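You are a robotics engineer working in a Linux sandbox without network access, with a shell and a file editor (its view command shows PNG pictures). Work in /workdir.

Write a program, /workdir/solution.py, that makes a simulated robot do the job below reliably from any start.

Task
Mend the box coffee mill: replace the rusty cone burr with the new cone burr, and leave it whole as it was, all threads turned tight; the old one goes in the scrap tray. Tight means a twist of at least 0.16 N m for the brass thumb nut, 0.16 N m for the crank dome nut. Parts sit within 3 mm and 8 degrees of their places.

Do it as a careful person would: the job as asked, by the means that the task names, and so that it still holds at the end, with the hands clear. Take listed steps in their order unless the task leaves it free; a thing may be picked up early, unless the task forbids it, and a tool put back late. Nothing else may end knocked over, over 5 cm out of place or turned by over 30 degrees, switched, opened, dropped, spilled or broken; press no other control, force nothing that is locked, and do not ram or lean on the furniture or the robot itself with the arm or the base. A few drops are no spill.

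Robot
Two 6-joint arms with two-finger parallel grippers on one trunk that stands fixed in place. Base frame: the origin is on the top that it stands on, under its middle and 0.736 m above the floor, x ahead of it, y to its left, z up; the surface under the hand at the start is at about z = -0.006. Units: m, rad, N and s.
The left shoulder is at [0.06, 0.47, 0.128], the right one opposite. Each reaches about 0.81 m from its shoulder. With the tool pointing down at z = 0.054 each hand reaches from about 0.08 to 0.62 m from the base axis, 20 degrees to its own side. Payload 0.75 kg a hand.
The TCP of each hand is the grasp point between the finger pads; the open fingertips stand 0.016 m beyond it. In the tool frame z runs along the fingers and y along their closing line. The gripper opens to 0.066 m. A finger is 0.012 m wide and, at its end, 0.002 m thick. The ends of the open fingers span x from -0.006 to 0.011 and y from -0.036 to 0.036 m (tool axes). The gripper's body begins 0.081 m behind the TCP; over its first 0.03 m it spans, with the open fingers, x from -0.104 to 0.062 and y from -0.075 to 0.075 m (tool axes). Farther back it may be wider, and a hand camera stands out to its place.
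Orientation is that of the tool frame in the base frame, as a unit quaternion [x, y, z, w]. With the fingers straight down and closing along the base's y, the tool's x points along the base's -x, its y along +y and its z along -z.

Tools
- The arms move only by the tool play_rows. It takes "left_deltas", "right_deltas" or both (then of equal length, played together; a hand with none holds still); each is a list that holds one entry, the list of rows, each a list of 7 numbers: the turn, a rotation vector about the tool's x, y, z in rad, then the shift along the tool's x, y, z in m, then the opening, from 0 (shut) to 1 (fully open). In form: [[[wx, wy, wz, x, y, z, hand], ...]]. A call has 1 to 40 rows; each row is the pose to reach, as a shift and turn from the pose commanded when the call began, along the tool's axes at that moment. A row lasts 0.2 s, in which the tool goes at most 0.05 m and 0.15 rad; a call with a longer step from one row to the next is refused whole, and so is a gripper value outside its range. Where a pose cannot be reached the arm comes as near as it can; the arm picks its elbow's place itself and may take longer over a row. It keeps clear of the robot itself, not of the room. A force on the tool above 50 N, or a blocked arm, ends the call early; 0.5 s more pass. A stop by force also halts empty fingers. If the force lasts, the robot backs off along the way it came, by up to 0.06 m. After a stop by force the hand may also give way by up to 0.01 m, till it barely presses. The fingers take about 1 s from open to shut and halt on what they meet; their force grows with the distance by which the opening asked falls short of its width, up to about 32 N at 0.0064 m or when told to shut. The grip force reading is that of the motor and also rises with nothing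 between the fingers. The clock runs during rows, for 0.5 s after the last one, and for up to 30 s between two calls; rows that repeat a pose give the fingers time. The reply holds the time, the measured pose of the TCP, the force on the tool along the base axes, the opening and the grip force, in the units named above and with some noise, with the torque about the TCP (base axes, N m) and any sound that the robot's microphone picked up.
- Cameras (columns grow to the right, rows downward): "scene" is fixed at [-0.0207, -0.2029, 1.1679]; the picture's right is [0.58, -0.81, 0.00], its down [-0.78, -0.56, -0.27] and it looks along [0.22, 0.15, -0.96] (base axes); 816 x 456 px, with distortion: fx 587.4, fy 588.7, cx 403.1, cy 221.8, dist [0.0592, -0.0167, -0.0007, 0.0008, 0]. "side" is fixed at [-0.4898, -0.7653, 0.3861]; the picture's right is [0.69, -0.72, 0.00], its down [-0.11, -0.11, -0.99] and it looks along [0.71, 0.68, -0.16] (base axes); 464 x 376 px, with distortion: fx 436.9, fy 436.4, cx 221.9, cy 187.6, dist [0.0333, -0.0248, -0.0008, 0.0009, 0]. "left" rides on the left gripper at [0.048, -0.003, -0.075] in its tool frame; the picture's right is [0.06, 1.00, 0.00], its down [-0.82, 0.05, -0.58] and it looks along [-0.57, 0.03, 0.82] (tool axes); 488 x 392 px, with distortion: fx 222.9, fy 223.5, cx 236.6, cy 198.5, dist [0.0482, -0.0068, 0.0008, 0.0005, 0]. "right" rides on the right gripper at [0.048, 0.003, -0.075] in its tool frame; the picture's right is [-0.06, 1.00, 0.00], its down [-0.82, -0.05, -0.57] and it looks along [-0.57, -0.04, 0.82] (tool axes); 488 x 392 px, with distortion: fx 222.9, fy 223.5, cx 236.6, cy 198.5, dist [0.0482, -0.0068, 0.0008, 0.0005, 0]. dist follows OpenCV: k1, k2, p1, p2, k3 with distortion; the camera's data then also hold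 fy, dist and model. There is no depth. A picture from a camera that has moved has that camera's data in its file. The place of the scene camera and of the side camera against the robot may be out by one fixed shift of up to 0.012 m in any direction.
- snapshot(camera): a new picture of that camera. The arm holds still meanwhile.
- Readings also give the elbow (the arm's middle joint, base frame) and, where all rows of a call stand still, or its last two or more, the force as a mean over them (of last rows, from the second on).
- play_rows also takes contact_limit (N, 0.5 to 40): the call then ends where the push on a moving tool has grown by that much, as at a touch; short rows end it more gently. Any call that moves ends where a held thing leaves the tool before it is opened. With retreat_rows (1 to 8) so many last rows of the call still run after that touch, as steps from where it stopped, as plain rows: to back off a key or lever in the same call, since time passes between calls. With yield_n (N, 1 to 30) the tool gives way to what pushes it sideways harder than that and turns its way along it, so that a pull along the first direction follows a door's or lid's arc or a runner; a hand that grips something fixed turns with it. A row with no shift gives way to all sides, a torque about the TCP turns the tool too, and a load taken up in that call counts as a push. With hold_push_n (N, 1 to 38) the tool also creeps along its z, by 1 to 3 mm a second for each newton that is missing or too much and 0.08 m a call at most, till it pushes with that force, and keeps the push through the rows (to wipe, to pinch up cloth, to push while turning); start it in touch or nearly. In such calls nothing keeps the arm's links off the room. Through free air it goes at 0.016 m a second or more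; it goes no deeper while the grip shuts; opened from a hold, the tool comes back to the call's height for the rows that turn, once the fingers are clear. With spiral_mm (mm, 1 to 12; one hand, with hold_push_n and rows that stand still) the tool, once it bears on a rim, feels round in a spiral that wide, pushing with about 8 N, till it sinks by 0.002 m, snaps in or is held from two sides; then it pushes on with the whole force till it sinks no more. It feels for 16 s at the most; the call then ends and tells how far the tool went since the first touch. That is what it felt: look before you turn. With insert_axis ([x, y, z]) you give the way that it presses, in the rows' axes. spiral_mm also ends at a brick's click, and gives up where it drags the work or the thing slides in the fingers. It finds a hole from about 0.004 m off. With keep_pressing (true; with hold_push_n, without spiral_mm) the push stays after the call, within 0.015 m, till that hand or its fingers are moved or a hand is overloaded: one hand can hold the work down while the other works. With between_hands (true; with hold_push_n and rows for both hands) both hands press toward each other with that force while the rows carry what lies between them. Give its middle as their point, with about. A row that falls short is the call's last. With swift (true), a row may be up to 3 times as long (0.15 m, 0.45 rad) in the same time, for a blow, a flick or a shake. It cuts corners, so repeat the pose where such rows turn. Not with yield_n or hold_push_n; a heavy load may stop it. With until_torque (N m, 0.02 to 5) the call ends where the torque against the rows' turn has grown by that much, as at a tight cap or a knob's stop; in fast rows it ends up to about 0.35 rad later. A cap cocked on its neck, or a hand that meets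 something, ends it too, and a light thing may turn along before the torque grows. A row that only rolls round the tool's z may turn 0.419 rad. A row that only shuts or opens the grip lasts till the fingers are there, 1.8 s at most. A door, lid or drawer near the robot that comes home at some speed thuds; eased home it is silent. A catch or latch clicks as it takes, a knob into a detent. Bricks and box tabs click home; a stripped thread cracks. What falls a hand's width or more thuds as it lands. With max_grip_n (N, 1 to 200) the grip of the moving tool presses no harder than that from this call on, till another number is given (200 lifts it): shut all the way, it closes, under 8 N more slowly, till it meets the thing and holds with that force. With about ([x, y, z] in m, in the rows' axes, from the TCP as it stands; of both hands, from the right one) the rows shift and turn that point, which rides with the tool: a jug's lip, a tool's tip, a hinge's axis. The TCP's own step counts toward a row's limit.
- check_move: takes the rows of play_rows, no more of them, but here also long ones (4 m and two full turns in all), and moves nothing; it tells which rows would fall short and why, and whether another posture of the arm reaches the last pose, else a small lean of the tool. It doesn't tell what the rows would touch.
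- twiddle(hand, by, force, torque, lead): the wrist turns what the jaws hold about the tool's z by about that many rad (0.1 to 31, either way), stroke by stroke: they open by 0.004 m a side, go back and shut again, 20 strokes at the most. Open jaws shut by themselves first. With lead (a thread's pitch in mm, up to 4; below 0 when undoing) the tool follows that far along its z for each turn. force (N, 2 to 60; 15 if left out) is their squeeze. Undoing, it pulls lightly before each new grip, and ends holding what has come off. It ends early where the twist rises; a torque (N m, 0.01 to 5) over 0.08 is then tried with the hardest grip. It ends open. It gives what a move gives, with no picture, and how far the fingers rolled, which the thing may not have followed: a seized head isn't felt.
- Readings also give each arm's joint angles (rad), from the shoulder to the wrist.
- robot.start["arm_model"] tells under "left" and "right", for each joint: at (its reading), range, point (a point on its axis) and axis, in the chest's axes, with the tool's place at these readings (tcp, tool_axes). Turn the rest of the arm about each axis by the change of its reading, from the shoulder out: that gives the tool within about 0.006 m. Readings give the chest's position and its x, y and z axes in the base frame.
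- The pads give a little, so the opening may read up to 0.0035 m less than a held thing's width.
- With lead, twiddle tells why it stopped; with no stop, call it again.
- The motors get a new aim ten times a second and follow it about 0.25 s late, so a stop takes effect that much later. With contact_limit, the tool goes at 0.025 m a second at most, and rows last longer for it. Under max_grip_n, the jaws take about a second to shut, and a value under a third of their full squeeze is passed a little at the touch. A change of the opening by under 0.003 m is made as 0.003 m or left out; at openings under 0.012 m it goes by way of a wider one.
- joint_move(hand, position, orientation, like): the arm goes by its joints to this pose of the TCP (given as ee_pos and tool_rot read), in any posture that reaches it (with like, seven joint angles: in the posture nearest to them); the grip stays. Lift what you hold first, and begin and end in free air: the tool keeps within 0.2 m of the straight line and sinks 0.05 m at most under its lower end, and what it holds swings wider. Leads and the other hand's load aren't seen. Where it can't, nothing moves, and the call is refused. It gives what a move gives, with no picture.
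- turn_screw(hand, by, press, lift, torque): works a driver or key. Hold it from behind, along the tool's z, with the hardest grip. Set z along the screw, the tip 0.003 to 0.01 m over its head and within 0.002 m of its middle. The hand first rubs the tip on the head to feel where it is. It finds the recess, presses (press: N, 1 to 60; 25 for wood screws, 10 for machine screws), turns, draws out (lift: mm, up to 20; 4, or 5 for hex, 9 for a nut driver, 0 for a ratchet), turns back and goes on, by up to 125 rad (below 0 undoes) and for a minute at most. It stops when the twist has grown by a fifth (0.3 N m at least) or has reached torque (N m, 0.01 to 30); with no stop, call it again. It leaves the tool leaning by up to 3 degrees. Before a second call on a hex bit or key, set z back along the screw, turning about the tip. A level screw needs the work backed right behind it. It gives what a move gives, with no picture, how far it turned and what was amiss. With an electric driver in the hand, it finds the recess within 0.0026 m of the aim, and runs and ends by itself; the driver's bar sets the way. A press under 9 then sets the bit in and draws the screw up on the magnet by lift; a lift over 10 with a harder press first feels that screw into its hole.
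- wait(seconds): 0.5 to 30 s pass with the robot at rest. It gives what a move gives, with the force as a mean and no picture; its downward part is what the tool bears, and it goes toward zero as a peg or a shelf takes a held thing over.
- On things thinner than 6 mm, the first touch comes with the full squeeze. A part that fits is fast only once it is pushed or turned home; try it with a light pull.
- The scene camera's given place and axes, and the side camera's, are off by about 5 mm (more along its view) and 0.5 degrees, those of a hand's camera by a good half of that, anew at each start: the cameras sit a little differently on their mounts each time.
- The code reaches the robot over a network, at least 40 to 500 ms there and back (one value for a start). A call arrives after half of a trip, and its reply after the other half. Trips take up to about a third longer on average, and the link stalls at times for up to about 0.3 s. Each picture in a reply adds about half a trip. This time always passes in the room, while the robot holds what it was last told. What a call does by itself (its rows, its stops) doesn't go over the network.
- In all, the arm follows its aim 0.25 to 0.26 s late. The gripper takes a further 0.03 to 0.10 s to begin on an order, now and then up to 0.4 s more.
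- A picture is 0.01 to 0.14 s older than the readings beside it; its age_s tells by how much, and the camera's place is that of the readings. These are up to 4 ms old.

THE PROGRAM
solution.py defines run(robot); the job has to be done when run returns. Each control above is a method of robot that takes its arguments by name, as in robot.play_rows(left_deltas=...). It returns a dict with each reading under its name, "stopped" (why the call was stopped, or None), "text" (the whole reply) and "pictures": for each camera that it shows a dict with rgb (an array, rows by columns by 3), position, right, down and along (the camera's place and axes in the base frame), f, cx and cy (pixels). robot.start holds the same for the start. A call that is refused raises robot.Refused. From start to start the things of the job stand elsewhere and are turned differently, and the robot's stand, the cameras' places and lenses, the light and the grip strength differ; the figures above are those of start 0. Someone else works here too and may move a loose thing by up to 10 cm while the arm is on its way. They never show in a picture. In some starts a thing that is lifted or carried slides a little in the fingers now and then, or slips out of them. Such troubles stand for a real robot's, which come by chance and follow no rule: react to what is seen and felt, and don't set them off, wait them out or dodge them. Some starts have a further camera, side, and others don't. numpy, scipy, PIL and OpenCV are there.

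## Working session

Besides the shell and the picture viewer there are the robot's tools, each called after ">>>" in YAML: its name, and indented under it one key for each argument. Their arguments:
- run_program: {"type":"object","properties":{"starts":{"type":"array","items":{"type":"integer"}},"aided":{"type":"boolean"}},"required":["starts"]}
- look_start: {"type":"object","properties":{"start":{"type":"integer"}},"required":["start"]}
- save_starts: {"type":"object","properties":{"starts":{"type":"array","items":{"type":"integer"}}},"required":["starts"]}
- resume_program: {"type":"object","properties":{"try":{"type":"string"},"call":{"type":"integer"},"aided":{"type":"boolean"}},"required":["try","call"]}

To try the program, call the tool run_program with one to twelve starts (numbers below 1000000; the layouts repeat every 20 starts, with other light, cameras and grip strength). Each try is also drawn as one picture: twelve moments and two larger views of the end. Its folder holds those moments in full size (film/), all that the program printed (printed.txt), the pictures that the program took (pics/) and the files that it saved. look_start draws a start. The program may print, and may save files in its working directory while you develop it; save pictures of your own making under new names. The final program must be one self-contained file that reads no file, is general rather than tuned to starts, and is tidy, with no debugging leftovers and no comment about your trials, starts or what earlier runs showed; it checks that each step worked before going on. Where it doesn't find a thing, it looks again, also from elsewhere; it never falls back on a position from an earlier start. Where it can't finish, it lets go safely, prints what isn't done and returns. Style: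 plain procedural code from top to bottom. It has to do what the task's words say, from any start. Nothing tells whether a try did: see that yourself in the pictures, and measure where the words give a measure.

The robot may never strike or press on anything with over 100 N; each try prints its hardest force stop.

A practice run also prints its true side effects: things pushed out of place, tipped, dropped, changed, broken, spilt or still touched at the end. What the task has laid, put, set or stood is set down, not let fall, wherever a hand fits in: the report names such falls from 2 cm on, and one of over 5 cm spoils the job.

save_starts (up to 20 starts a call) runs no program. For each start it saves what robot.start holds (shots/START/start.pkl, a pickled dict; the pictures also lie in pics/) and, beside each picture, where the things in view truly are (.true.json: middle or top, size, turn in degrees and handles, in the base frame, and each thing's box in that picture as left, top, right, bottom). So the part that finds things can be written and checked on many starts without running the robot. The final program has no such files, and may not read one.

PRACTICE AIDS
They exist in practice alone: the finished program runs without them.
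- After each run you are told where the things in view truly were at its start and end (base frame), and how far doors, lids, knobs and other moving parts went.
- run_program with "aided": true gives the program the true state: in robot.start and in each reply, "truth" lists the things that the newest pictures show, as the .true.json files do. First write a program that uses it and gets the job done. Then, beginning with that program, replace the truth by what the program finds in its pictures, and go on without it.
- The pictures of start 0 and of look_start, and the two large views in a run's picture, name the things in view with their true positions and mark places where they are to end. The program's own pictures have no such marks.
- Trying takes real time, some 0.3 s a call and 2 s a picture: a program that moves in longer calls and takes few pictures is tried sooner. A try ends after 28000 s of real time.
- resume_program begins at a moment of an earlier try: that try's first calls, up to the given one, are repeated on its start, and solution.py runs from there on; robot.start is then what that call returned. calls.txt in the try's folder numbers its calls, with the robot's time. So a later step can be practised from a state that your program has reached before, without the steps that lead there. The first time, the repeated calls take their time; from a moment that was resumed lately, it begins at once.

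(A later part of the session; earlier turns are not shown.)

```bash
cd /workdir; cat src/80_work.py
```

```text
# ---------------------------------------------------------------- keeping an eye on things

LOOK_FROM = {"mill": 0.27, "tray": 0.17, "hopper": 0.19}  # heights of the hand that show large things whole

# The heights over their seats at which parts may catch on the way down.
LEDGES = {"new burr": 0.0698, "rusty burr": 0.0698, "hopper": 0.0417, "crank": 0.01}


def see(w, pic, name, least=0.18):
    """Measures a thing, allowing for the ways in which it may have moved."""
    if w.parent[name] == "table":
        creep, jump = doubt(0, 0.7, 1, 0), doubt(0, 8, 8, 0)
    elif w.parent[name] in HANDS:
        creep, jump = doubt(0.2, 0.3, 0.15, 0.15), doubt(6, 4, 3, 3)
        if "burr" in name and on_pin(w, name):
            jump = doubt(0.5, 0, 1.5, 3)
    else:
        creep, jump = doubt(0, 0, 0, 0.7), doubt(0, 0, 0, 4) if name in NUTS else doubt(6, 5, 2, 4)
    return track(w, pic, name, creep, jump, least)


def look(w, hand, *names):
    """Measures things in a new picture from a hand; they must all be where they are thought to be."""
    pic = snapshot(w, hand)
    for name in names:
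        if not see(w, pic, name):
            raise Trouble(f"the {name} is not where it was expected")
    return pic


def watched(w, part):
    """What has to be measured to know where a part is."""
    return ["mill"] * (w.parent[part] == "mill") + [part] * (part not in w.seated)


def look_at(w, point, distance, lean=0.0):
    """Takes a picture of a point with the hand and from the side that suit it, preferring a fresh view."""
    def cost(view):
        hand, T = view
        apart = [np.linalg.norm((T - old)[:3, 3] + 0.05 * (T - old)[:3, 0]) for old in w.views]
        detour = 30 * np.linalg.norm(T[:2, 3] - point[:2]) + 60 * (lean - lean_of(T))
        return awkwardness(w, hand, "ring burr", np.eye(4), T) + detour + 8 * np.exp(-np.array(apart) / 0.06).sum()

    views = [(hand, pointing_down(point, heading * DEG, ahead) @ pose((back, 0, -distance)))
             for hand in HANDS for heading in range(0, 360, 20) for ahead, back in ((lean, 0.02), (0, 0.4 * distance))]
    hand, T = min(views, key=cost)
    w.views = w.views[-5:] + [T]
    w.arms[hand].opening = 1.0
    travel(w, hand, T)
    return snapshot(w, hand)


def overview(w):
    for hand in HANDS:
        if np.linalg.norm(where(w, hand)[:3, 3] - REST[hand][:3, 3]) > 0.04:
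            travel(w, hand, REST[hand])
    pic = snapshot(w, "scene")
    map_table(w, pic)
    return pic


def search_pictures(w):
    """The view from above first, then the hands' views of the mill and of the table all round."""
    yield overview(w)
    for _ in range(3 * ("mill" in located(w))):
        yield look_at(w, where(w, "mill")[:3, 3], LOOK_FROM["mill"])
    for x, y in [(0.22, -0.28), (0.1, -0.18), (0.36, -0.1), (0.36, 0.1), (0.1, 0.18), (0.28, 0.3)]:
        yield look_at(w, np.array([x, y, 0]), 0.31)


def measure_tray(w, pic):
    """Tries trays of several lengths and widths on a picture, and keeps the best fit at the table's height."""
    def merit(size):
        w.shapes["tray"] = tray_shape(*np.array(size) / w.scale)
        seen = match(w, pic, "tray")
        return seen.share - 20 * abs(seen.update[2][5])

    merit(max([(x, y)[::way] for x in range(49, 59, 2) for y in range(38, 48, 2) for way in (1, -1)], key=merit))


def shows(w, pic, name, least):
    """Tells whether a picture shows a thing where it is thought to be; if not, its place is unknown again."""
    if not track(w, pic, name, np.zeros(6), np.zeros(6), least):
        del w.parent[name]
    return name in w.parent


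def rests_at(w, pic, name, T):
    """Tells whether a picture shows a thing resting at about T, and if so notes that."""
    stand(w, name, T, doubt(0, 3, 10, 0 if name == "mill" else 2))
    if name == "tray":
        measure_tray(w, pic)
    return shows(w, pic, name, 0.4 if name in ("mill", *NUTS) else 0.35 if name == "new burr" else 0.3)


def see_how_it_lies(w, name, spot):
    """Finds from low views how a round part lies, which hardly shows from above; tells whether it is there.
    From so low all faces of a nut mirror the room."""
    all_alike = [dict(solid, stuff=SHAPES[name][0]["stuff"]) for solid in SHAPES[name]]
    judge, merits = judge_by_bore if name == "dome nut" else judge_by_faces, 1
    for count in range(5):
        pic, guess = look_at(w, spot, 0.06, 30 * DEG), imagined(w)
        guess.shapes = {**w.shapes, name: all_alike}
        votes, poses = map(np.array, zip(*judge(guess, pic, name, spot)))
        merits *= votes
        best = poses[merits.argmax()]
        rivals = merits[poses[:, :3, 2] @ best[:3, 2] < 0.5]
        L("lies", fmt(best), f"{merits.max() / rivals.max():.2f} view {heading_of(w.views[-1])/DEG:.0f} {lean_of(w.views[-1])/DEG:.0f}", T_(name))  #DEV
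        if count and merits.max() > 1.6 * rivals.max():
            break
    w.shapes[name] = all_alike
    there = rests_at(w, pic, name, best)
    w.shapes[name] = SHAPES[name]
    return there


def confirm(w, name, T, region, last):
    """Looks from close by at a thing that was sighted at T; tells whether it is there.
    One that looks the same both ways round is taken to have turned least since it was last seen.
    The new burr has no colour of its own, so it has to show in one more view."""
    patch = np.array(PATCHES[name][2]) * MM
    spot = apply(T, patch)[:2]
    pic = look_at(w, np.r_[T[:2, 3], level_under(w, name, spot)], LOOK_FROM.get(name, 0.14))
    places = likely_places(w, pic, name, region & (np.linalg.norm(GRID - spot, axis=2) < 0.13)) + [(0.4, spot)]
    for _, T in sightings(w, pic, name, places)[:2]:
        if last is not None and name in ("mill", "hopper") and np.cos(yaw_of(T) - yaw_of(last)) < 0:
            T = T @ upright((0, 0, 0), np.pi)
        if rests_at(w, pic, name, T):
            break
    else:
        return False
    if name in ROUND and (last is not None or has_fallen_over(w, name)):
        if not see_how_it_lies(w, name, apply(where(w, name), patch)):
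            return False
    return name != "new burr" or shows(w, look_at(w, where(w, name)[:3, 3], 0.12, 30 * DEG), name, 0.3)


def find(w, name):
    """Looks for a thing where it was last, and then all over the table."""
    if name in located(w):
        w.last_seen[name] = where(w, name)
        del w.parent[name]
    region = (np.linalg.norm(GRID, axis=2) > 0.06) & (GRID[..., 0] > -0.4 * np.abs(GRID[..., 1]))
    for other in located(w):
        if name in SEATS and other != "tray":
            region &= np.linalg.norm(GRID - where(w, other)[:2, 3], axis=2) > 0.025
    last = w.last_seen.get(name)
    if last is not None and name in SEATS and confirm(w, name, last, region, last):
        return
    for pic in search_pictures(w):
        free = region & ~w.by_wall & ~(w.covered & (name in SEATS))
        for merit, T in sightings(w, pic, name, likely_places(w, pic, name, free)):
            L("sighting", name, f"{merit:.2f}", fmt(T))  #DEV
            if merit > 0.1 and confirm(w, name, T, free, last):
                if pic["camera"] == "scene camera":
                    see(w, pic, name, 0.3)
                return
    raise Lost(f"the {name} is nowhere to be seen")


def survey(w):
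    """Calibrates the cameras and the arms, and finds the mill, the tray and the new burr."""
    overview(w)
    for hand in HANDS:
        calibrate_camera(w, hand)
    find(w, "mill")
    for hand, side in zip(HANDS, (-1, 1)):
        for heading in side * np.array([0.5, 1.25, 2.0]):
            travel(w, hand, pointing_down(where(w, "mill")[:3, 3], heading) @ pose((0.04, 0, -0.26)))
            see(w, snapshot(w, hand), "mill")
    w.mill_place = where(w, "mill")
    for name in ("tray", "new burr"):
        find(w, name)
    overview(w)


# ---------------------------------------------------------------- taking and leaving parts

def offset(w, part):
    """Where a part is, from its seat."""
    return where(w, part)[:3, 3] - seat_of(w, part)[:3, 3]


def turn_of(w, part):
    return yaw_of(inv(seat_of(w, part)) @ where(w, part))


def on_pin(w, part, margin=0.0):
    miss = offset(w, part)
    return np.hypot(*miss[:2]) < 0.012 and miss[2] < GRIPS[part].clear * w.scale + margin


def see_on_pin(w, pic, part, turn, heights, least=0.22):
    """Finds at which of several heights over its seat a part rests; tells whether it shows there."""
    def share(height):
        at = raised(seat_of(w, part), height) @ upright((0, 0, 0), turn)
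        attach(w, part, "mill", at, doubt(1.5, 3, 1, 1.5))
        return match(w, pic, part).share

    share(max(heights, key=share))
    return see(w, pic, part, least)


def close_in(w, hand, T):
    """Brings the fingertips to about a millimetre from where they are with the tool at T."""
    for leeway in np.linspace(1, 2, 7) * MM:
        miss = apply(T, (0, 0, TIP)) - apply(where(w, hand), (0, 0, TIP))
        if miss[2] > 2 * leeway or miss[2] < -0.02:
            move(w, hand, drawn_back(T, 0.015))
            move(w, hand, T, 0.006)
        elif max(np.hypot(*miss[:2]), -miss[2] / 1.5) > leeway or abs(yaw_of(inv(T) @ where(w, hand))) > 3 * DEG:
            nudge(w, hand, T, (0, 0, TIP), level=leeway * (2 if miss[2] > 0 else 1.5))
        else:
            return
        if w.arms[hand].push > 22:
            raise Trouble(f"the {hand} hand has come down on something")
    if np.linalg.norm(miss) > 5 * MM:
        raise Trouble(f"the {hand} hand does not get to its place")


def reach_for(w, hand, part, grasp):
    """Puts the open fingers round a part, looking at it on the way."""
    w.arms[hand].opening = GRIPS[part].opening / FULL_OPENING
    travel(w, hand, drawn_back(where(w, part) @ grasp, 0.08))
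    look(w, hand, *watched(w, part))
    move(w, hand, drawn_back(where(w, part) @ grasp, 0.035))
    look(w, hand, *watched(w, part))
    close_in(w, hand, where(w, part) @ grasp)
    look(w, hand, *watched(w, part))
    close_in(w, hand, where(w, part) @ grasp)


def take_hold(w, hand, part):
    if needs_end_grip(w, part):
        in_place(w, hand, [(0, GRIPS[part].opening)] * 4 + [(0, 0)], **pushing(w, hand))
    if abs(grip(w, hand, 0) - GRIPS[part].width * w.scale) > 3 * MM:
        raise Trouble(f"the fingers did not close on the {part}")
    attach(w, part, hand, where(w, part), doubt(1, 2, 1.5, 1))
    w.arms[hand].holds = part
    look(w, hand, part)


def let_go(w, hand, part, place):
    """Opens the fingers, draws back, and makes sure that the part stands."""
    at = where(w, part)
    grip(w, hand, GRIPS[part].opening)
    w.arms[hand].holds = None
    attach(w, part, "table", tipped(at, nearest_rest(part, at)[0]), doubt(0, 2, 2, 2))
    move(w, hand, drawn_back(where(w, hand), 0.04), 0.012)
    if place != "mill":
        look(w, hand, part)
    elif not see_on_pin(w, look(w, hand, "mill"), part, turn_of(w, part), [0, offset(w, part)[2]]):
        raise Trouble(f"the {part} has not stayed on the mill")


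def holding(w, part, T):
    """The tool's pose that puts the held part at T."""
    return T @ inv(w.local[part])


def over_seat(w, part, height, turn):
    return holding(w, part, raised(seat_of(w, part), height) @ upright((0, 0, 0), turn))


def easy_turn(w, hand, part):
    """The turn of a held part that takes off the twist that the hand feels."""
    return turn_of(w, part) + (0.6 if "burr" in part else 0.3) * w.arms[hand].twist


def pushing(w, hand, force=3):
    return dict(hold_push_n=force, insert_axis=(-where(w, hand)[2, :3]).tolist())


def lift_off(w, hand, part):
    """Draws a part up off its pin in stages, and puts it back if it sticks or the mill comes along."""
    seat, start, top = seat_of(w, part), offset(w, part)[2], GRIPS[part].clear * w.scale + 0.008
    for _ in range(6 if part in NUTS else 11):
        height, turn = offset(w, part)[2], easy_turn(w, hand, part)
        if height > top - 0.004:
            return
        move(w, hand, over_seat(w, part, min(height + 0.008 + 0.6 * (height - start), top + 0.004), turn), 0.006)
        pic, guess = snapshot(w, hand), imagined(w)
        track(guess, pic, "mill", doubt(2, 1, 3, 5), doubt(5, 3, 6, 10))
        moved = seat_of(guess, part)
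        if (moved - seat_of(w, part))[2, 3] > 4 * MM or np.hypot(*(moved - seat)[:2, 3]) > 9 * MM:
            break
        see(w, pic, "mill")
    move(w, hand, over_seat(w, part, start, turn), 0.004)
    let_go(w, hand, part, "mill")
    raise Trouble(f"the {part} sticks on the mill")


def set_down(w, hand, part, place):
    """Stands the held part on the table or in the tray."""
    _, goal = best_goal(w, hand, part, inv(w.local[part]), place)
    if goal is None:
        raise Trouble(f"there is no room for the {part}")
    travel(w, hand, holding(w, part, raised(goal, 0.09)))
    sure = see(w, snapshot(w, hand), part)
    if place == "tray":
        look(w, hand, "tray")
        goal = upright(where(w, "tray")[:3, 3] + (0, 0, 3.5 * MM), yaw_of(goal))
    move(w, hand, holding(w, part, raised(goal, 0.025)))
    if sure:
        move(w, hand, holding(w, part, raised(goal, 3 * MM)), 0.006)
    ease(w, hand)
    in_place(w, hand, [(0, 0)] * (5 if sure else 25), **pushing(w, hand))
    let_go(w, hand, part, place)


def line_up(w, hand, part, height, turn, within=0.7 * MM):
    """Brings a held part down to a height over its seat, and into line with it."""
    move(w, hand, over_seat(w, part, height, turn), 0.006)
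    for _ in range(6):
        look(w, hand, "mill", part)
        miss = offset(w, part)
        askew = abs(wrap(turn_of(w, part) - turn)) * 0.075 * (part == "hopper")
        if np.hypot(*miss[:2]) + askew / 2 < within:
            return
        nudge(w, hand, over_seat(w, part, min(height, miss[2]), turn), w.local[part][:3, 3], level=2.5 * MM)


def bear_down(w, hand, part, turn):
    """Bears lightly on a part while steering and twisting it; gives its height over its seat."""
    nudge(w, hand, over_seat(w, part, offset(w, part)[2], turn), w.local[part][:3, 3], bearing=True)
    L("BEAR", f"{w.arms[hand].twist:.2f}")  #DEV
    look(w, hand, "mill", part)
    return offset(w, part)[2]


def get_past_ledge(w, hand, part, turn):
    """Starts the hopper on its studs, or twists the cone until it drops onto the spindle's square."""
    ledge, square = LEDGES[part] * w.scale, part == "new burr"
    middles = [33, 11, -11, -33, -22, 0, 22, 44, 28, 6, -16, -38] if square else [0] * 4
    twists = [12, 12, 4, -4, -12, -7] if square else [0, 0, 0, 0.5, -0.5, 0]
    for middle in turn + np.array(middles) * DEG:
        line_up(w, hand, part, ledge + 0.015, middle, 1.5 * MM if square else 3 * MM)
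        line_up(w, hand, part, ledge + 3.5 * MM, middle)
        caught = False
        for aim in middle + np.array(twists) * DEG:
            height = bear_down(w, hand, part, easy_turn(w, hand, part) if caught else aim)
            if height < ledge - (2 if square else 4) * MM:
                return
            caught = square and abs(w.arms[hand].twist) > 0.13
        move(w, hand, raised(where(w, hand), 0.012))
    raise Trouble(f"the {part} does not go on")


def feel_for_pin(w, hand, part, turn):
    """Lets the hand feel round until a nut is on its thread, or the crank on its square.
    The crank often goes on with a straight push, so that comes first."""
    top = GRIPS[part].clear * w.scale
    hover, depth = (top + 8 * MM, 5 * MM) if part == "crank" else (top + 4 * MM, top - 2 * MM)
    height = hover
    for spiral in [{}] * (part == "crank") + [dict(spiral_mm=width) for width in (3, 3, 4, 4, 5)]:
        line_up(w, hand, part, height, turn)
        ease(w, hand)
        in_place(w, hand, [(0, 0)] * (2 if spiral else 18), **spiral, **pushing(w, hand, 4))
        look(w, hand, "mill", part)
        if 3 * MM < np.hypot(*offset(w, part)[:2]) < 0.01:
            bear_down(w, hand, part, turn)
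        miss = offset(w, part)
        if miss[2] > top - 2 * MM or np.hypot(*miss[:2]) > 4 * MM:
            move(w, hand, raised(where(w, hand), top + 0.02 - miss[2]))
            height = hover
        elif miss[2] > depth:
            height = miss[2] + 4 * MM
        else:
            return
    raise Trouble(f"the {part} does not go on")


def bring_over(w, hand, part):
    """Carries the held part to above its pin; gives the turn that it is to have there.
    From the top of the spindle little of the mill shows but the hopper, so that counts as seated again."""
    turn = yaw_of(inv(seat_of(w, part)) @ best_goal(w, hand, part, inv(w.local[part]), "mill")[1])
    travel(w, hand, over_seat(w, part, GRIPS[part].clear * w.scale + 0.025, turn))
    pic = look(w, hand, "mill", part)
    if part in ("crank", "dome nut"):
        attach(w, "hopper", "mill", seat_of(w, "hopper"), doubt(0.2, 0.5, 1, 1))
        see(w, pic, "hopper")
        w.seated.add("hopper")
    return turn


def slide_on(w, hand, part, turn):
    """Threads a burr or the hopper over the spindle and takes it down to its seat."""
    def aim():
        return easy_turn(w, hand, part) if part == "new burr" else turn

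    line_up(w, hand, part, GRIPS[part].clear * w.scale + 4 * MM, turn, (1.2 if part == "new burr" else 3) * MM)
    if part in LEDGES:
        get_past_ledge(w, hand, part, turn)
    line_up(w, hand, part, (0.018 if part == "hopper" else 0.034) * w.scale, aim(), 2 * MM)
    line_up(w, hand, part, 4 * MM, aim(), MM)
    for _ in range(5):
        if bear_down(w, hand, part, aim()) < 1.8 * MM:
            break
    if offset(w, part)[2] > 0.015:
        raise Trouble(f"the {part} does not slide down")


# ---------------------------------------------------------------- nuts

SNUG, FIRM, TIGHT = 0.08, 0.15, 0.22  # N m as read, which includes the friction of the wrist
DROOP = pose((0, 0, MM), (0, 5 * DEG, 0))  # how the crank hangs while its nut is loose


def round_nut(w, part, grasp, sense):
    """The tool's pose at the start of a stroke; sense is 1 to do a nut up and -1 to undo it."""
    return upright(seat_of(w, part)[:3, 3], yaw_of(where(w, part))) @ grasp @ pose(turn=(0, 0, -sense * STROKE / 2))


def spin_nut(w, hand, part, grasp, sense, **options):
    """Gives a nut three quick strokes; tells whether a stop on torque cut them short.
    The strokes drag the mill a little, so the fingers close a bit to the side where it belongs."""
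    aim = round_nut(w, part, grasp, sense)
    strayed = aim[:3, 1] @ ((where(w, "mill") - w.mill_place) @ SEATS[part])[:3, 3]
    close_in(w, hand, aim @ pose((0.7 * MM, np.clip(-0.12 * strayed, -1.5 * MM, 1.5 * MM), 0)))
    angles = np.linspace(0, sense * STROKE, 5)
    stroke = [(angle, 0) for angle in angles] + [(angle, GRIPS[part].opening) for angle in angles[::-1]]
    stiff = in_place(w, hand, stroke * 3, **options)
    if stiff:
        grip(w, hand, GRIPS[part].opening)
    look(w, hand, "mill", part)
    return stiff


def is_tight(twists):
    """Single readings are noisy, so it takes several that are well over the mark."""
    return np.maximum(np.array(twists) - TIGHT, 0).sum() > 0.28


def wring_nut(w, hand, part, grasp, sense, earlier=()):
    """Turns a nut in small steps, pressing down so that the mill stays put, until it is
    tight or the fingers begin to slide off; gives the twists that it has taken so far."""
    close_in(w, hand, round_nut(w, part, grasp, sense))
    grip(w, hand, 0)
    press(w, hand)
    start, twists = where(w, hand), list(earlier)
    for _ in range(8):
        in_place(w, hand, [(sense * (0.07 if part == "dome nut" else 0.13), 0)] * 4)
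        twists.append(w.arms[hand].twist)
        if is_tight(twists) or np.hypot(*(where(w, hand) - start)[:2, 3]) > 4 * MM:
            break
    L("twists", 0, np.array([0] + twists[len(earlier):]) * 100)  #DEV
    ease(w, hand)
    grip(w, hand, GRIPS[part].opening)
    look(w, hand, "mill", part)
    return twists


def undo_nut(w, hand, part, grasp):
    """Turns a nut until it no longer rises."""
    attach(w, part, "mill", where(w, part), doubt(0, 0, 0, 1))
    if all(np.mean(wring_nut(w, hand, part, grasp, -1)[-3:]) < -FIRM for _ in range(4)):
        raise Trouble(f"the {part} does not come loose")
    if "crank" in w.seated:
        attach(w, "crank", "mill", seat_of(w, "crank") @ DROOP, doubt(3, 5, 1, 1))
    heights = [0, 0, 0]
    for _ in range(20):
        spin_nut(w, hand, part, grasp, -1)
        heights.append(offset(w, part)[2])
        if heights[-1] > 3 * MM and heights[-1] - heights[-4] < 0.7 * MM:
            move(w, hand, raised(where(w, part) @ grasp, 0.015))
            close_in(w, hand, where(w, part) @ grasp)
            return
    raise Trouble(f"the {part} does not come undone")


def do_up_nut(w, hand, part):
    """Starts the nut that the hand has set on its thread, runs it down and tightens it."""
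    grasp = ways_to_grip(w, part)[0]
    on_thread = raised(upright(seat_of(w, part)[:3, 3], heading_of(where(w, hand))), offset(w, part)[2])
    in_place(w, hand, [(STROKE / 4, 0), (STROKE / 2, 0)], **pushing(w, hand))
    grip(w, hand, GRIPS[part].opening)
    w.arms[hand].holds = None
    attach(w, part, "mill", on_thread, doubt(0, 0, 0, 2))
    look(w, hand, "mill", part)
    twists = [0]
    for _ in range(30):
        stiff = max(twists[-3:]) > FIRM or spin_nut(w, hand, part, grasp, 1, until_torque=SNUG)
        twists = wring_nut(w, hand, part, grasp, 1, twists) if stiff and offset(w, part)[2] < 2.5 * MM else [0]
        if is_tight(twists):
            return
    raise Trouble(f"the {part} does not do up")
```

```bash
cd /workdir; cat src/90_run.py; cat src/60_find.py
```

```text
# ---------------------------------------------------------------- when a step has gone wrong

def clear_hands(w):
    """Stands on the table what is still held, and takes both hands away from the work."""
    for hand, arm in w.arms.items():
        if arm.opening == 0 and not arm.holds:
            grip(w, hand, min(arm.width + 0.014, FULL_OPENING))
        if where(w, hand)[2, 3] < 0.06:
            move(w, hand, drawn_back(where(w, hand), 0.06))
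        if arm.holds:
            w.put_back.append(arm.holds)
            if on_pin(w, arm.holds):
                lift_off(w, hand, arm.holds)
            set_down(w, hand, arm.holds, "table")
        here = where(w, hand)
        if np.hypot(*here[:2, 3]) < 0.12 and here[2, 3] > 0.2:
            move(w, hand, pose(0.25 * (REST[hand] - here)[:3, 3]) @ here)
    overview(w)


def find_again(w, name):
    """Makes sure where a thing is: a part may still be on its pin, and the mill or the tray has seldom moved far."""
    distance = LOOK_FROM.get(name, 0.14)
    if name in located(w) and name not in SEATS:
        stand(w, name, where(w, name), doubt(0, 3, 8, 0 if name == "mill" else 2))
        if see(w, look_at(w, where(w, name)[:3, 3], distance), name, 0.35):
            return
    elif name in located(w) and on_pin(w, name, 0.1):
        last, turn = where(w, name), turn_of(w, name)
        heights = min(offset(w, name)[2], GRIPS[name].clear), LEDGES.get(name, 6 * MM), 0
        for _ in range(3):
            pic = look_at(w, raised(seat_of(w, name), heights[0] / 2)[:3, 3], distance)
            if see(w, pic, "mill") and see_on_pin(w, pic, name, turn, heights, 0.25):
                return
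        attach(w, name, "table", last, np.zeros(6))
    find(w, name)
    if name == "mill" and "dome nut" in w.seated:
        w.mill_place = where(w, "mill")


def recover(w, part):
    clear_hands(w)
    if part:
        for name in ["mill"] + ["tray"] * (part == "rusty burr") + [part] * (part not in w.seated):
            find_again(w, name)


def attempt(w, step, part=None):
    """Tries a step several times, with a new look at things in between; tells whether it worked.
    A nut that has got lost on its way off the mill may lie in the hopper, and is looked for again later."""
    for turn in range(9):
        try:
            if turn or part and part not in located(w):
                recover(w, part)
            if part:
                step(w, part)
            else:
                step(w)
            return True
        except (Trouble, w.robot.Refused) as trouble:
            print("Trouble:", trouble)
            L("TROUBLE", trouble, _tb.format_exc().split("in attempt")[-1].count("File") and [x.split()[-1] for x in _tb.format_exc().splitlines() if "File" in x and not x.endswith((" g", " call"))])  #DEV
            if isinstance(trouble, Lost) and step is put_aside and part in NUTS and "mill" in located(w):
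                return True
    return False


def give_up(w):
    """Lowers what is still held until it bears on something, lets go and draws back."""
    for hand, arm in w.arms.items():
        try:
            if arm.holds:
                arm.holds = None
                for _ in range(4):
                    in_place(w, hand, [(0, 0)] * 30, **pushing(w, hand))
            grip(w, hand, min(arm.width + 0.014, FULL_OPENING))
            travel(w, hand, REST[hand])
        except (Trouble, w.robot.Refused) as trouble:
            print("Trouble:", trouble)


# ---------------------------------------------------------------- the job

def pick_up(w, part, place):
    """Takes a part from the table or off the mill; gives the hand that holds it."""
    on_mill = w.parent[part] == "mill"
    overview(w)
    if place != "table" and not on_mill:
        put_aside(w, part)
        if is_hemmed_in(w, part):
            set_down(w, pick_up(w, part, "table"), part, "table")
    hand, grasp = choose_grip(w, part, place)
    reach_for(w, hand, part, grasp)
    if on_mill and part in NUTS:
        undo_nut(w, hand, part, grasp)
    take_hold(w, hand, part)
    if on_mill:
        lift_off(w, hand, part)
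    return hand


def put_aside(w, part):
    """Stands a part on the table; one that has fallen over is turned up a quarter turn at a time."""
    for _ in range(5):
        fallen = has_fallen_over(w, part)
        if where(w, part)[2, 3] < 0.05 and not fallen:
            return
        set_down(w, pick_up(w, part, "table"), part, "table")
        if fallen:
            find(w, part)
    raise Trouble(f"the {part} does not stand up")


def in_tray(w, part):
    floor = w.shapes["tray"][0]["high"] * w.scale * MM
    return (np.abs(apply(inv(where(w, "tray")), where(w, part)[:3, 3])) < floor + (-0.01, -0.01, 0.02)).all()


def scrap(w, part):
    if not in_tray(w, part):
        set_down(w, pick_up(w, part, "tray"), part, "tray")
    if not in_tray(w, part):
        raise Trouble(f"the {part} is not in the tray")


def is_home(w, part):
    miss = offset(w, part)
    return np.hypot(*miss[:2]) < 2.5 * MM and miss[2] < 3 * MM


def fit_part(w, part):
    if not is_home(w, part):
        hand = pick_up(w, part, "mill")
        put_on = feel_for_pin if part == "crank" else slide_on
        put_on(w, hand, part, bring_over(w, hand, part))
        let_go(w, hand, part, "mill")
    if not is_home(w, part):
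        raise Trouble(f"the {part} does not sit in its place")


def screw_on(w, part):
    hand = pick_up(w, part, "mill")
    feel_for_pin(w, hand, part, bring_over(w, hand, part))
    do_up_nut(w, hand, part)


def slide_back(w, mill):
    """If the work has dragged the mill away, takes it by its bare spindle and slides it back to its place."""
    def cost(choice):
        return sum(awkwardness(w, choice[0], mill, at, choice[1]) for at in (where(w, mill), w.mill_place))

    for _ in range(3):
        strayed = inv(w.mill_place) @ where(w, mill)
        if np.hypot(*strayed[:2, 3]) < 0.022 and abs(yaw_of(strayed)) < 10 * DEG:
            return
        overview(w)
        way = ways_to_grip(w, mill)[0]
        hand, grasp = min(((hand, turn @ way) for hand in HANDS for turn in turns_round(4)), key=cost)
        reach_for(w, hand, mill, grasp)
        grip(w, hand, 0)
        in_hand = inv(where(w, hand)) @ where(w, mill)
        move(w, hand, w.mill_place @ inv(in_hand), 0.003)
        ease(w, hand)
        in_place(w, hand, [(0, 0)] * 5, **pushing(w, hand))
        stand(w, mill, where(w, hand) @ in_hand, doubt(0, 3, 3, 0))
        grip(w, hand, GRIPS[mill].opening)
        move(w, hand, raised(where(w, hand), 0.06), 0.012)
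        find_again(w, mill)


STEPS = [("find the mill, the tray and the new burr", survey, None),
         *[(f"take off the {part}", put_aside, part)
           for part in ("dome nut", "crank", "near thumb nut", "far thumb nut", "hopper", "ring burr")],
         ("put the rusty burr in the scrap tray", scrap, "rusty burr"),
         *[(f"fit the {part}", screw_on if part in NUTS else fit_part, part)
           for part in ("new burr", "ring burr", "hopper", "near thumb nut", "far thumb nut")],
         ("slide the mill back to its place", slide_back, "mill"),
         ("fit the crank", fit_part, "crank"),
         ("fit the dome nut", screw_on, "dome nut"),
         ("take the hands away", clear_hands, None)]


def run(robot):
    w = make_world(robot)
    for number, (_, step, part) in enumerate(STEPS):
        if not attempt(w, step, part):
            if not attempt(w, clear_hands):
                give_up(w)
            print("Not done:", "; ".join(words for words, _, _ in STEPS[number:]))
            return
    print("The mill is mended.")
# ---------------------------------------------------------------- finding things on the table

CELL = 2 * MM
GRID = np.stack(np.meshgrid(np.arange(-0.16, 0.68, CELL), np.arange(-0.7, 0.8, CELL), indexing="ij"), -1)

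# The round patch that gives a thing away from above: stuff, radius, place (mm), and the turns to try (degrees).
PATCHES = {
    "mill": (WOOD, 80, (0, 0, 70), range(0, 360, 15)),
    "tray": (BLUE, 48, (0, 0, 15), range(0, 180, 20)),
    "rusty burr": (RUST, 15, (0, 0, 18), [0]),
    "new burr": (MIRROR, 15, (0, 0, 14), [0]),
    "ring burr": (MIRROR, 26, (0, 0, 11), [0]),
    "hopper": (RED, 39, (0, 0, 47), range(0, 180, 15)),
    "near thumb nut": (BRASS, 13, (0, 0, 10), [0]),
    "far thumb nut": (BRASS, 13, (0, 0, 10), [0]),
    "crank": (BEECH, 13, (90, 0, 28), range(0, 360, 15)),
    "dome nut": (MIRROR, 13, (0, 0, 9), [0]),
}


def cell_of(points):
    index = np.round((np.asarray(points)[..., :2] - GRID[0, 0]) / CELL).astype(int)
    return tuple(np.moveaxis(np.clip(index, 0, np.array(GRID.shape[:2]) - 1), -1, 0))


def blurred(cells, radius):
    return cv2.GaussianBlur(cells.astype(np.float32), (0, 0), radius / CELL)


def distance_to(cells):
    return cv2.distanceTransform((~cells).astype(np.uint8), cv2.DIST_L2, 5) * CELL


def from_above(w, pic, height):
    """The tones of a picture laid out on a level above the table, and the cells that it shows."""
    level = np.full(GRID.shape[:2], where(w, "table")[2, 3] + height)
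    points = apply(inv(where(w, pic["camera"])), np.dstack([GRID, level]))
    uv = project(pic, points).astype(np.float32)
    hidden = cv2.remap(pic["hidden"], uv, None, cv2.INTER_NEAREST, borderValue=1)
    colour = cv2.remap(pic["soft"], uv, None, cv2.INTER_LINEAR, borderMode=cv2.BORDER_REPLICATE)
    return tones(colour), (hidden == 0) & (points[..., 2] > 0.03)


def bare_table(w, pic):
    """The cells where a picture shows nothing but the table (smooth regions of its tone), and that tone."""
    tone, shown = from_above(w, pic, 0)
    steepness = np.linalg.norm(np.gradient(blurred(tone * (3, 3, 1), 2.5 * MM), axis=(0, 1)), axis=(0, 3))
    eye = where(w, pic["camera"])[:2, 3] if w.parent[pic["camera"]] else (0.15, 0)
    near = shown & (np.linalg.norm(GRID - eye, axis=2) < 0.3)
    smooth = shown & (steepness < 0.01 + 2 * np.percentile(steepness[near], 30))
    usual = np.median(tone[near & smooth & (likeness(tone, ROOM) > 0.5)], axis=0)
    count, labels, stats, _ = cv2.connectedComponentsWithStats((distance_to(~smooth) > 5 * MM).astype(np.uint8))
    regions = [i for i in range(1, count) if stats[i, cv2.CC_STAT_AREA] > 2000
               and (np.abs(np.median(tone[labels == i], axis=0) - usual) < (0.025, 0.025, 0.45)).all()]
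    return distance_to(np.isin(labels, regions)) < 7 * MM, usual


def bulky(bare):
    """The cells under large things, which are taken to be tall too."""
    return distance_to(distance_to(bare) > 0.062) < 0.064


def stuff_toward(w, pic, cells, height):
    """Which known stuff a camera sees toward some cells of a level above the table."""
    to_camera = inv(where(w, pic["camera"]))
    known = [solid for name in located(w) for solid in placed(w.shapes[name], to_camera @ where(w, name), w.scale)]
    rays = apply(to_camera @ where(w, "table"), np.c_[GRID[cells], np.full(cells.sum(), height)])
    stuff = np.full(cells.shape, ROOM)
    stuff[cells] = cast(known, rays[:, :2] / rays[:, 2:])[1]
    return stuff


def level_under(w, name, spots):
    """How far above the table a thing would rest: a part may have fallen on the mill's top."""
    if name not in SEATS:
        return np.zeros(spots.shape[:-1])
    mill = where(w, "mill")
    return 0.092 * w.scale * (np.abs((spots - mill[:2, 3]) @ mill[:2, :2]).max(-1) < 0.075 * w.scale)


def patch_merit(w, pic, name, level):
    """How much each cell of the table or of the mill's top looks like a lone patch of a thing's stuff and size."""
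    stuff, radius, place, _ = PATCHES[name]
    height = level + place[2] * MM * (stuff != MIRROR)
    tone, shown = from_above(w, pic, height)
    bare, usual = bare_table(w, pic)
    if name in SEATS:
        known = stuff_toward(w, pic, level_under(w, name, GRID) > 0 if level else shown & ~bare, height)
        shown &= distance_to(~np.isin(known, (ROOM, WOOD if level else BLUE))) > 4 * MM
    if level:
        bare = ~shown | (likeness(tone, WOOD) > 0.5)

    def around(cells, distance):
        shifts = np.round(distance * MM / CELL * np.exp(1j * np.arange(0, 360, 15) * DEG))
        return np.mean([np.roll(cells, (int(s.real), int(s.imag)), (0, 1)) for s in shifts], axis=0)

    if stuff == MIRROR:
        tinge = tone - usual * (0.6, 0.6, 1)
        grey = (np.abs(tinge) < (0.06, 0.08, 1.1 if name == "ring burr" else 0.6)).all(2)
        creamy = blurred(tinge @ (1, 1, 0.15), 5 * MM) > 0.055
        merit = blurred(grey & ~creamy & shown & ~bare, 0.7 * radius * MM) ** 2
        lone = np.where(bare, 1, 0.6 * ~shown)
        return merit * np.maximum(around(lone, radius + 16), 0.8 * around(lone, radius + 28))
    suits = np.maximum(likeness(tone, stuff), likeness(tone, RED) * (name == "mill"))
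    merit = blurred(suits * shown * ~bare, 0.6 * radius * MM)
    return merit * (1 - 0.8 * around(merit, 1.9 * radius)) * (blurred(bare, 0.08) > 0.1)


def likely_places(w, pic, name, region):
    """Where a picture may show a thing, with the merits of these places, the best first."""
    levels = level_under(w, name, GRID)
    merit = sum(patch_merit(w, pic, name, level) * region * (levels == level) for level in np.unique(levels))
    places, least = [], max(0.15, 0.5 * merit.max())
    while len(places) < 4 and merit.max() > least:
        best = np.unravel_index(merit.argmax(), merit.shape)
        places.append((merit[best], GRID[best]))
        merit[np.linalg.norm(GRID - GRID[best], axis=2) < 2 * PATCHES[name][1] * MM] = 0
    return places


def ways_to_rest(name):
    return [(tilt * DEG, height * MM) for tilt, height in [(0, 0), *TUMBLED.get(name, [])]]


def nearest_rest(name, T):
    return min(ways_to_rest(name), key=lambda rest: abs(rest[0] - tilt_of(T)))


def stand(w, name, T, sigmas):
    """Notes that a thing rests under the pose T, and as like it as may be."""
    tilt, height = nearest_rest(name, T)
    height = where(w, "table")[2, 3] + level_under(w, name, T[:2, 3]) + height * w.scale
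    attach(w, name, "table", raised(tipped(T, tilt), height - T[2, 3]), sigmas)


def poses_at(name, spot):
    """The poses to try for a thing whose patch is at a spot."""
    _, _, place, turns = PATCHES[name]
    return [upright((*spot[:2], 0), turn * DEG) @ pose(turn=(tilt, 0, 0)) @ pose(-np.array(place) * MM)
            for tilt, _ in ways_to_rest(name) for turn in (range(0, 360, 15) if abs(np.sin(tilt)) > 0.1 else turns)]


def sighting(w, pic, name, T):
    """The share of its outline that a thing shows, and its pose, if it rests at about T."""
    guess = imagined(w)
    stand(guess, name, T, doubt(0, 6, 3 if name in NUTS else 6, 0))
    seen = match(guess, pic, name)
    learn(guess, *seen.update)
    return seen.share, where(guess, name)


def close_up(w, pic, name, spot):
    """A square of the camera's rays round a part at a spot, and the tones that they show."""
    middle = apply(inv(where(w, pic["camera"])), spot)
    steps = np.linspace(-1.5, 1.5, 80) * PATCHES[name][1] * MM
    xy = (middle[:2] + np.stack(np.meshgrid(steps, steps), -1)) / middle[2]
    return xy, tones(cv2.remap(pic["soft"], to_pixels(pic, xy).astype(np.float32), None, cv2.INTER_LINEAR))


def blotchiness(w, pic, name, T, spot):
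    """How much the tones round a spot vary within each face of a round part at T, and within its background."""
    to_camera = inv(where(w, pic["camera"]))
    xy, tone = close_up(w, pic, name, spot)
    xy, tone = xy.reshape(-1, 2), tone.reshape(-1, 3) * (3, 3, 1)
    depth, stuff = cast(placed(w.shapes[name], to_camera @ T, w.scale), xy)
    x, y, z = apply(inv(to_camera @ T), np.c_[xy, np.ones(len(xy))] * depth[:, None]).T / (MM * w.scale)
    hits = np.c_[np.hypot(x, y), z]
    detours = [np.linalg.norm(hits - a, axis=1) + np.linalg.norm(hits - b, axis=1) - np.linalg.norm(a - b)
               for solid in w.shapes[name] for a, b in zip(solid["profile"], solid["profile"][1:])]
    faces = (np.argmin(detours, axis=0) + 1) * (stuff != ROOM)
    return 1e-6 + sum(tone[faces == face].var(0).sum() * np.mean(faces == face) for face in np.unique(faces))


def judge_by_faces(w, pic, name, spot):
    """A merit and a pose for each way in which a round part may lie at a spot."""
    for T in poses_at(name, spot):
        share, T = sighting(w, pic, name, T)
        yield (share + 0.01) / blotchiness(w, pic, name, T, spot) / (1.15 if tilt_of(T) > 0.1 else 1), T


def judge_by_bore(w, pic, name, spot):
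    """The same for the dome nut, whose faces tell little, but whose bore shows as a black dot."""
    xy, tone = close_up(w, pic, name, spot)
    brightness = cv2.blur(tone[..., 2], (3, 3))
    blackness = cv2.erode(brightness, cv2.circle(np.zeros((21, 21), np.uint8), (10, 10), 10, 1)) - brightness
    camera, guess, pic = where(w, pic["camera"]), imagined(w), dict(pic, faint=60)
    ray = camera[:3, :3] @ np.r_[xy.reshape(-1, 2)[blackness.argmax()], 1]
    for T in poses_at(name, spot):
        facing = T[:3, 2] @ (spot - camera[:3, 3]) / np.linalg.norm(spot - camera[:3, 3])
        if blackness.max() < 0.5:
            share, T = sighting(w, pic, name, T)
            yield (share + 0.01) ** 0.3 * np.clip(1.8 - 4 * facing, 0.1, 1), T
        else:
            stand(guess, name, T, np.zeros(6))
            T[:3, 3] = camera[:3, 3] + ray * (where(guess, name) - camera)[2, 3] / ray[2]
            attach(guess, name, pic["camera"], T, doubt(3, 0, 0.4, 0.4))
            yield match(guess, pic, name).share * (facing > 0) + 0.01, T


def sightings(w, pic, name, places):
    """Poses in which a picture may show a thing, with their merits, the best first."""
    found = []
    for merit, spot in places:
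        share, T = max((sighting(w, pic, name, T) for T in poses_at(name, spot)),
                       key=lambda pair: pair[0] * (0.9 if tilt_of(pair[1]) > 0.1 else 1))
        found.append((merit * share, T))
    return sorted(found, key=lambda pair: -pair[0])
```

```bash
cd /workdir; cat src/00_head.py src/50_move.py; ls runs/060_start153/pics | tail -5; ls runs/060_start153/pics | grep scene
```

```text
"""Replace the rusty cone burr of a box coffee mill.

The mill is taken apart from the top down, its parts are stood on free spots of
the table, the burrs are swapped, and the mill is built up again.

The arms' readings are a few millimetres and degrees out, so all aiming is done
by sight: the outlines of simple solid models are fitted to the pictures, and
one Kalman filter keeps the poses of the parts, the size of the mill and the
errors of the arms and cameras.
"""
from types import SimpleNamespace

import cv2
import numpy as np
from scipy.spatial.transform import Rotation

MM = 0.001
DEG = np.pi / 180
HANDS = ("left", "right")
FULL_OPENING = 0.066
TIP = 0.016  # the fingertips stand this far beyond the TCP


class Trouble(Exception):
    """A step did not work out."""


class Lost(Trouble):
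    """A thing is nowhere to be seen."""


# ---------------------------------------------------------------- moving

JOINT_SLACK = np.array([0.06, 0.06, 0.08, 0.15, 0.2, 0.15]) * DEG
BEARING = 1.6  # the shoulder's lead, in dead bands, with which the hand sinks 3 mm or bears down with 2 N
ASLANT = 27 * DEG  # fingers that lean more than this lean a lot
REST = {"left": pointing_down((0.24, 0.44, 0.32), 0), "right": pointing_down((0.24, -0.44, 0.32), 0)}


def take_readings(w, reply):
    for hand, arm in w.arms.items():
        T = pose(reply[hand + "_ee_pos"], Rotation.from_quat(reply[hand + "_tool_rot"]).as_rotvec())
        q = inverse(arm, T, np.array(reply[hand + "_joint angles"])[arm.used])[0]
        kept = np.exp(-np.abs(q - arm.q).max() / 0.3)
        rows = w.rows[hand + " slack"]
        w.errors[hand + " slack"] *= kept
        w.cov[rows, :] *= kept
        w.cov[:, rows] *= kept
        loosen(w, hand + " slack", JOINT_SLACK * np.sqrt(1 - kept ** 2))
        arm.q, arm.width = q, reply[hand + "_gripper_width"]


def dead_band(arm, q):
    """How far each joint's command has to lead before it overcomes the friction."""
    reach = np.hypot(*(forward(arm, q)[0][:2, 3] - arm.points[0, :2]))
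    return np.array([2.5, 26 * reach, 6.5, 3, 3.5, 2.5]) * 1e-3


def commanded(arm, q, strain):
    """The pose to command for the joints to rest at q; strain is each joint's lead, in dead bands."""
    return forward(arm, q + dead_band(arm, q) * (strain - (0, 1, 1.4, 0, 0, 0)))[0]


def felt_strain(arm, force):
    """The shoulder's and the elbow's strain, from the force that their motors' torque shows at the wrist."""
    T, slopes, _ = forward(arm, arm.q)
    force = T[:3, :3].T @ force
    torque = -slopes.T @ np.r_[np.cross(arm.wrist, force), force]
    return (0.007 * torque / dead_band(arm, arm.q))[1:3] + (0.35, 0.1)


def send(w, hand, rows, **options):
    """Plays rows; tells whether a stop that was asked for ended them."""
    arm = w.arms[hand]
    aim = forward(arm, arm.q)[0] @ untwist(rows[-1][:6])
    reply = w.robot.play_rows(**{hand + "_deltas": [np.array(rows).tolist()]}, **options)
    take_readings(w, reply)
    arm.twist, arm.push = -where(w, hand)[:3, 2] @ reply[hand + "_ft_torque"], reply[hand + "_ft_force"][2]
    felt = felt_strain(arm, reply[hand + "_ft_force"])
    margin = np.array([1, 2]) * (0 if reply["stopped"] or "hold_push_n" in options else 0.6 if arm.holds else 0.25)
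    arm.strain[1:3] = np.clip(arm.strain[1:3], felt - margin, felt + margin)
    miss = twist(inv(aim) @ forward(arm, arm.q)[0])
    if "out of reach" in reply["text"] and np.linalg.norm(miss * (0.1, 0.1, 0.1, 1, 1, 1)) > 0.02:
        raise Trouble(f"the {hand} arm cannot get there")
    if arm.holds and arm.width < 0.4 * GRIPS[arm.holds].width:
        part, arm.holds = arm.holds, None
        attach(w, part, "table", where(w, part), np.zeros(6))
        raise Trouble(f"the {part} has slipped out of the fingers")
    if reply["stopped"] and not {"until_torque", "spiral_mm"} & set(options):
        raise Trouble(reply["stopped"])
    return bool(reply["stopped"])


def play(w, hand, joints, bearing=False):
    """Takes the arm through true joint angles, allowing for its errors and friction."""
    arm, before, strain = w.arms[hand], true_joints(w, hand), np.zeros(6)
    error, aims = before - arm.q, [commanded(arm, arm.q, arm.strain)]
    for q in joints:
        strain, before = np.clip(strain + (q - before) / 0.004, -1, 1), q
        if bearing:
            strain[1] = BEARING
        read = np.r_[(q - error)[:5], np.clip((q - error)[5], *0.98 * arm.range[5])]
        aims += between(aims[-1], commanded(arm, read, strain), 0.048, 0.14)
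    for first in range(0, len(aims) - 1, 40):
        arm.strain = strain.copy()
        send(w, hand, [[*twist(inv(aims[first]) @ T), arm.opening] for T in aims[first + 1:first + 41]])
    if bearing:
        sunk = (arm.q + error - before) / dead_band(arm, arm.q)
        arm.strain[1] = max(arm.strain[1] - sunk[1], 1)


def between(a, b, step=0.028, turn=0.1):
    """Poses along the straight way from a to b, without a."""
    spin, shift = twist(inv(a) @ b)[:3], b[:3, 3] - a[:3, 3]
    count = int(max(np.linalg.norm(shift) / step, np.linalg.norm(spin) / turn)) + 1
    return [pose(shift * i / count) @ a @ pose(turn=spin * i / count) for i in range(1, count + 1)]


def posture(arm, T, q=None):
    """Joint angles for a pose, and how far the fingers had to lean outward to get there."""
    out = T[:2, 3] - arm.points[0, :2]
    bearing = np.arctan2(out[1], out[0])
    if q is None:
        sense = arm.axes[0, 2]
        q = np.array([sense * bearing, 0.2, 1.3, 0, 1.6, sense * wrap(bearing - heading_of(T))])
    tips = pose(apply(T, (0, 0, TIP)))
    for lean in np.array([0, 1, 2, 3, 4, 6, 8, 11, 14, 18, 22, 28, 35, 45]) * DEG:
        leant = tips @ pose(turn=lean * np.array([np.sin(bearing), -np.cos(bearing), 0])) @ inv(tips) @ T
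        if np.linalg.norm(apply(leant, arm.wrist) - arm.points[1]) < arm.span:
            break
    q, possible = inverse(arm, leant, q)
    return q, lean if possible else np.inf


def joints_along(arm, q, poses):
    joints = [q]
    for T in poses:
        joints.append(posture(arm, T, joints[-1])[0])
    return joints[1:]


def move(w, hand, T, step=0.028):
    play(w, hand, joints_along(w.arms[hand], true_joints(w, hand), between(where(w, hand), T, step)))


def drawn_back(T, distance):
    """A tool pose drawn back upward or, if the fingers lean a lot, along them."""
    return raised(T, distance) if lean_of(T) < ASLANT else T @ pose((0, 0, -distance))


def way_up(arm, q, T, height):
    """Joint angles from a pose straight up to a height; fingers that lean a lot are straightened on the way."""
    top = raised(tipped(T, max(tilt_of(T), np.pi - ASLANT)), max(height - T[2, 3], 0))
    return [q] + joints_along(arm, q, between(T, top))


def travel(w, hand, T):
    """Rises above the mill, swings over with the arm drawn in, and comes down to T."""
    other = HANDS[hand == "left"]
    if T is not REST[hand] and np.linalg.norm(where(w, other)[:2, 3] - REST[other][:2, 3]) > 0.08:
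        travel(w, other, REST[other])
    arm, now = w.arms[hand], where(w, hand)
    hang = max(-end[2, :3] @ w.local[arm.holds][:3, 3] for end in (now, T)) if arm.holds else TIP
    height = (0.205 if w.parent.get("crank", "mill") == "mill" else 0.19) * w.scale + 0.015 + hang
    up, down = way_up(arm, true_joints(w, hand), now, height), way_up(arm, posture(arm, T)[0], T, height)
    change = down[-1] - up[-1]
    distance = np.linalg.norm(T[:2, 3] - now[:2, 3])
    share = np.linspace(0, 1, int(max(distance / 0.02, abs(change[5]) / 0.08)) + 2)[1:-1, None]
    across = up[-1] + change * (1 - np.cos(np.pi * share)) / 2
    drawn_in = (posture(arm, REST[hand])[0] - across) * (0, 1, 1, 1, 1, 0)
    play(w, hand, up[1:] + list(across + min(distance, 0.4) * np.sin(np.pi * share) * drawn_in) + down[::-1])


def nudge(w, hand, T, point, level=1.5 * MM, bearing=False):
    """Brings a point (tool axes) to where it would be with the tool at T, if possible by the wrist alone."""
    q = true_joints(w, hand)
    now, slopes, _ = forward(w.arms[hand], q)
    carry = adjoint(pose(-apply(now, point)) @ now)
    slopes, miss = carry @ slopes, np.r_[(carry @ twist(inv(now) @ T))[:3], apply(T, point) - apply(now, point)]
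    joints, aims = ([3, 4, 5], [2, 3, 4]) if abs(miss[5]) < level else ([1, 3, 4, 5], [2, 3, 4, 5])
    step = np.zeros(6)
    step[joints] = np.linalg.solve(slopes[np.ix_(aims, joints)], miss[aims])
    if bearing:
        play(w, hand, q + np.linspace(np.zeros(6), step, int(abs(step[5]) / 0.035) + 2), bearing=True)
    elif np.hypot(*(miss - slopes @ step)[:2]) > 1.2 * DEG or np.abs(step[:5]).max() > 0.05:
        play(w, hand, [posture(w.arms[hand], T, q)[0]])
    else:
        play(w, hand, [q + step])


def ease(w, hand):
    """Takes the strain off the joints."""
    if abs(w.arms[hand].strain[1]) > 0.7:
        play(w, hand, [true_joints(w, hand)])


def press(w, hand):
    """Leads the shoulder and the elbow so that the hand presses straight down with a few newtons, and stays so."""
    arm = w.arms[hand]
    aim = commanded(arm, arm.q, arm.strain)
    arm.strain = np.r_[0, felt_strain(arm, (0, 0, 4.5)), 0, 0, 0]
    send(w, hand, [[*twist(inv(aim) @ commanded(arm, arm.q, arm.strain)), arm.opening]])


def in_place(w, hand, steps, **options):
    """Rolls the wrist and works the fingers, by (angle, opening) pairs, while the rest of the arm
    stands still. A positive angle is clockwise seen from above."""
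    if w.arms[hand].opening > 0:
        ease(w, hand)
    w.arms[hand].opening = steps[-1][1] / FULL_OPENING
    return send(w, hand, [[0, 0, angle, 0, 0, 0, width / FULL_OPENING] for angle, width in steps], **options)


def grip(w, hand, width):
    in_place(w, hand, [(0, width)] * 2)
    return w.arms[hand].width


138_left.png
145_left.json
145_left.png
148_scene.json
148_scene.png
000_scene.json
000_scene.png
004_scene.json
004_scene.png
007_scene.json
007_scene.png
035_scene.json
035_scene.png
046_scene.json
046_scene.png
058_scene.json
058_scene.png
059_scene.json
059_scene.png
148_scene.json
148_scene.png
```

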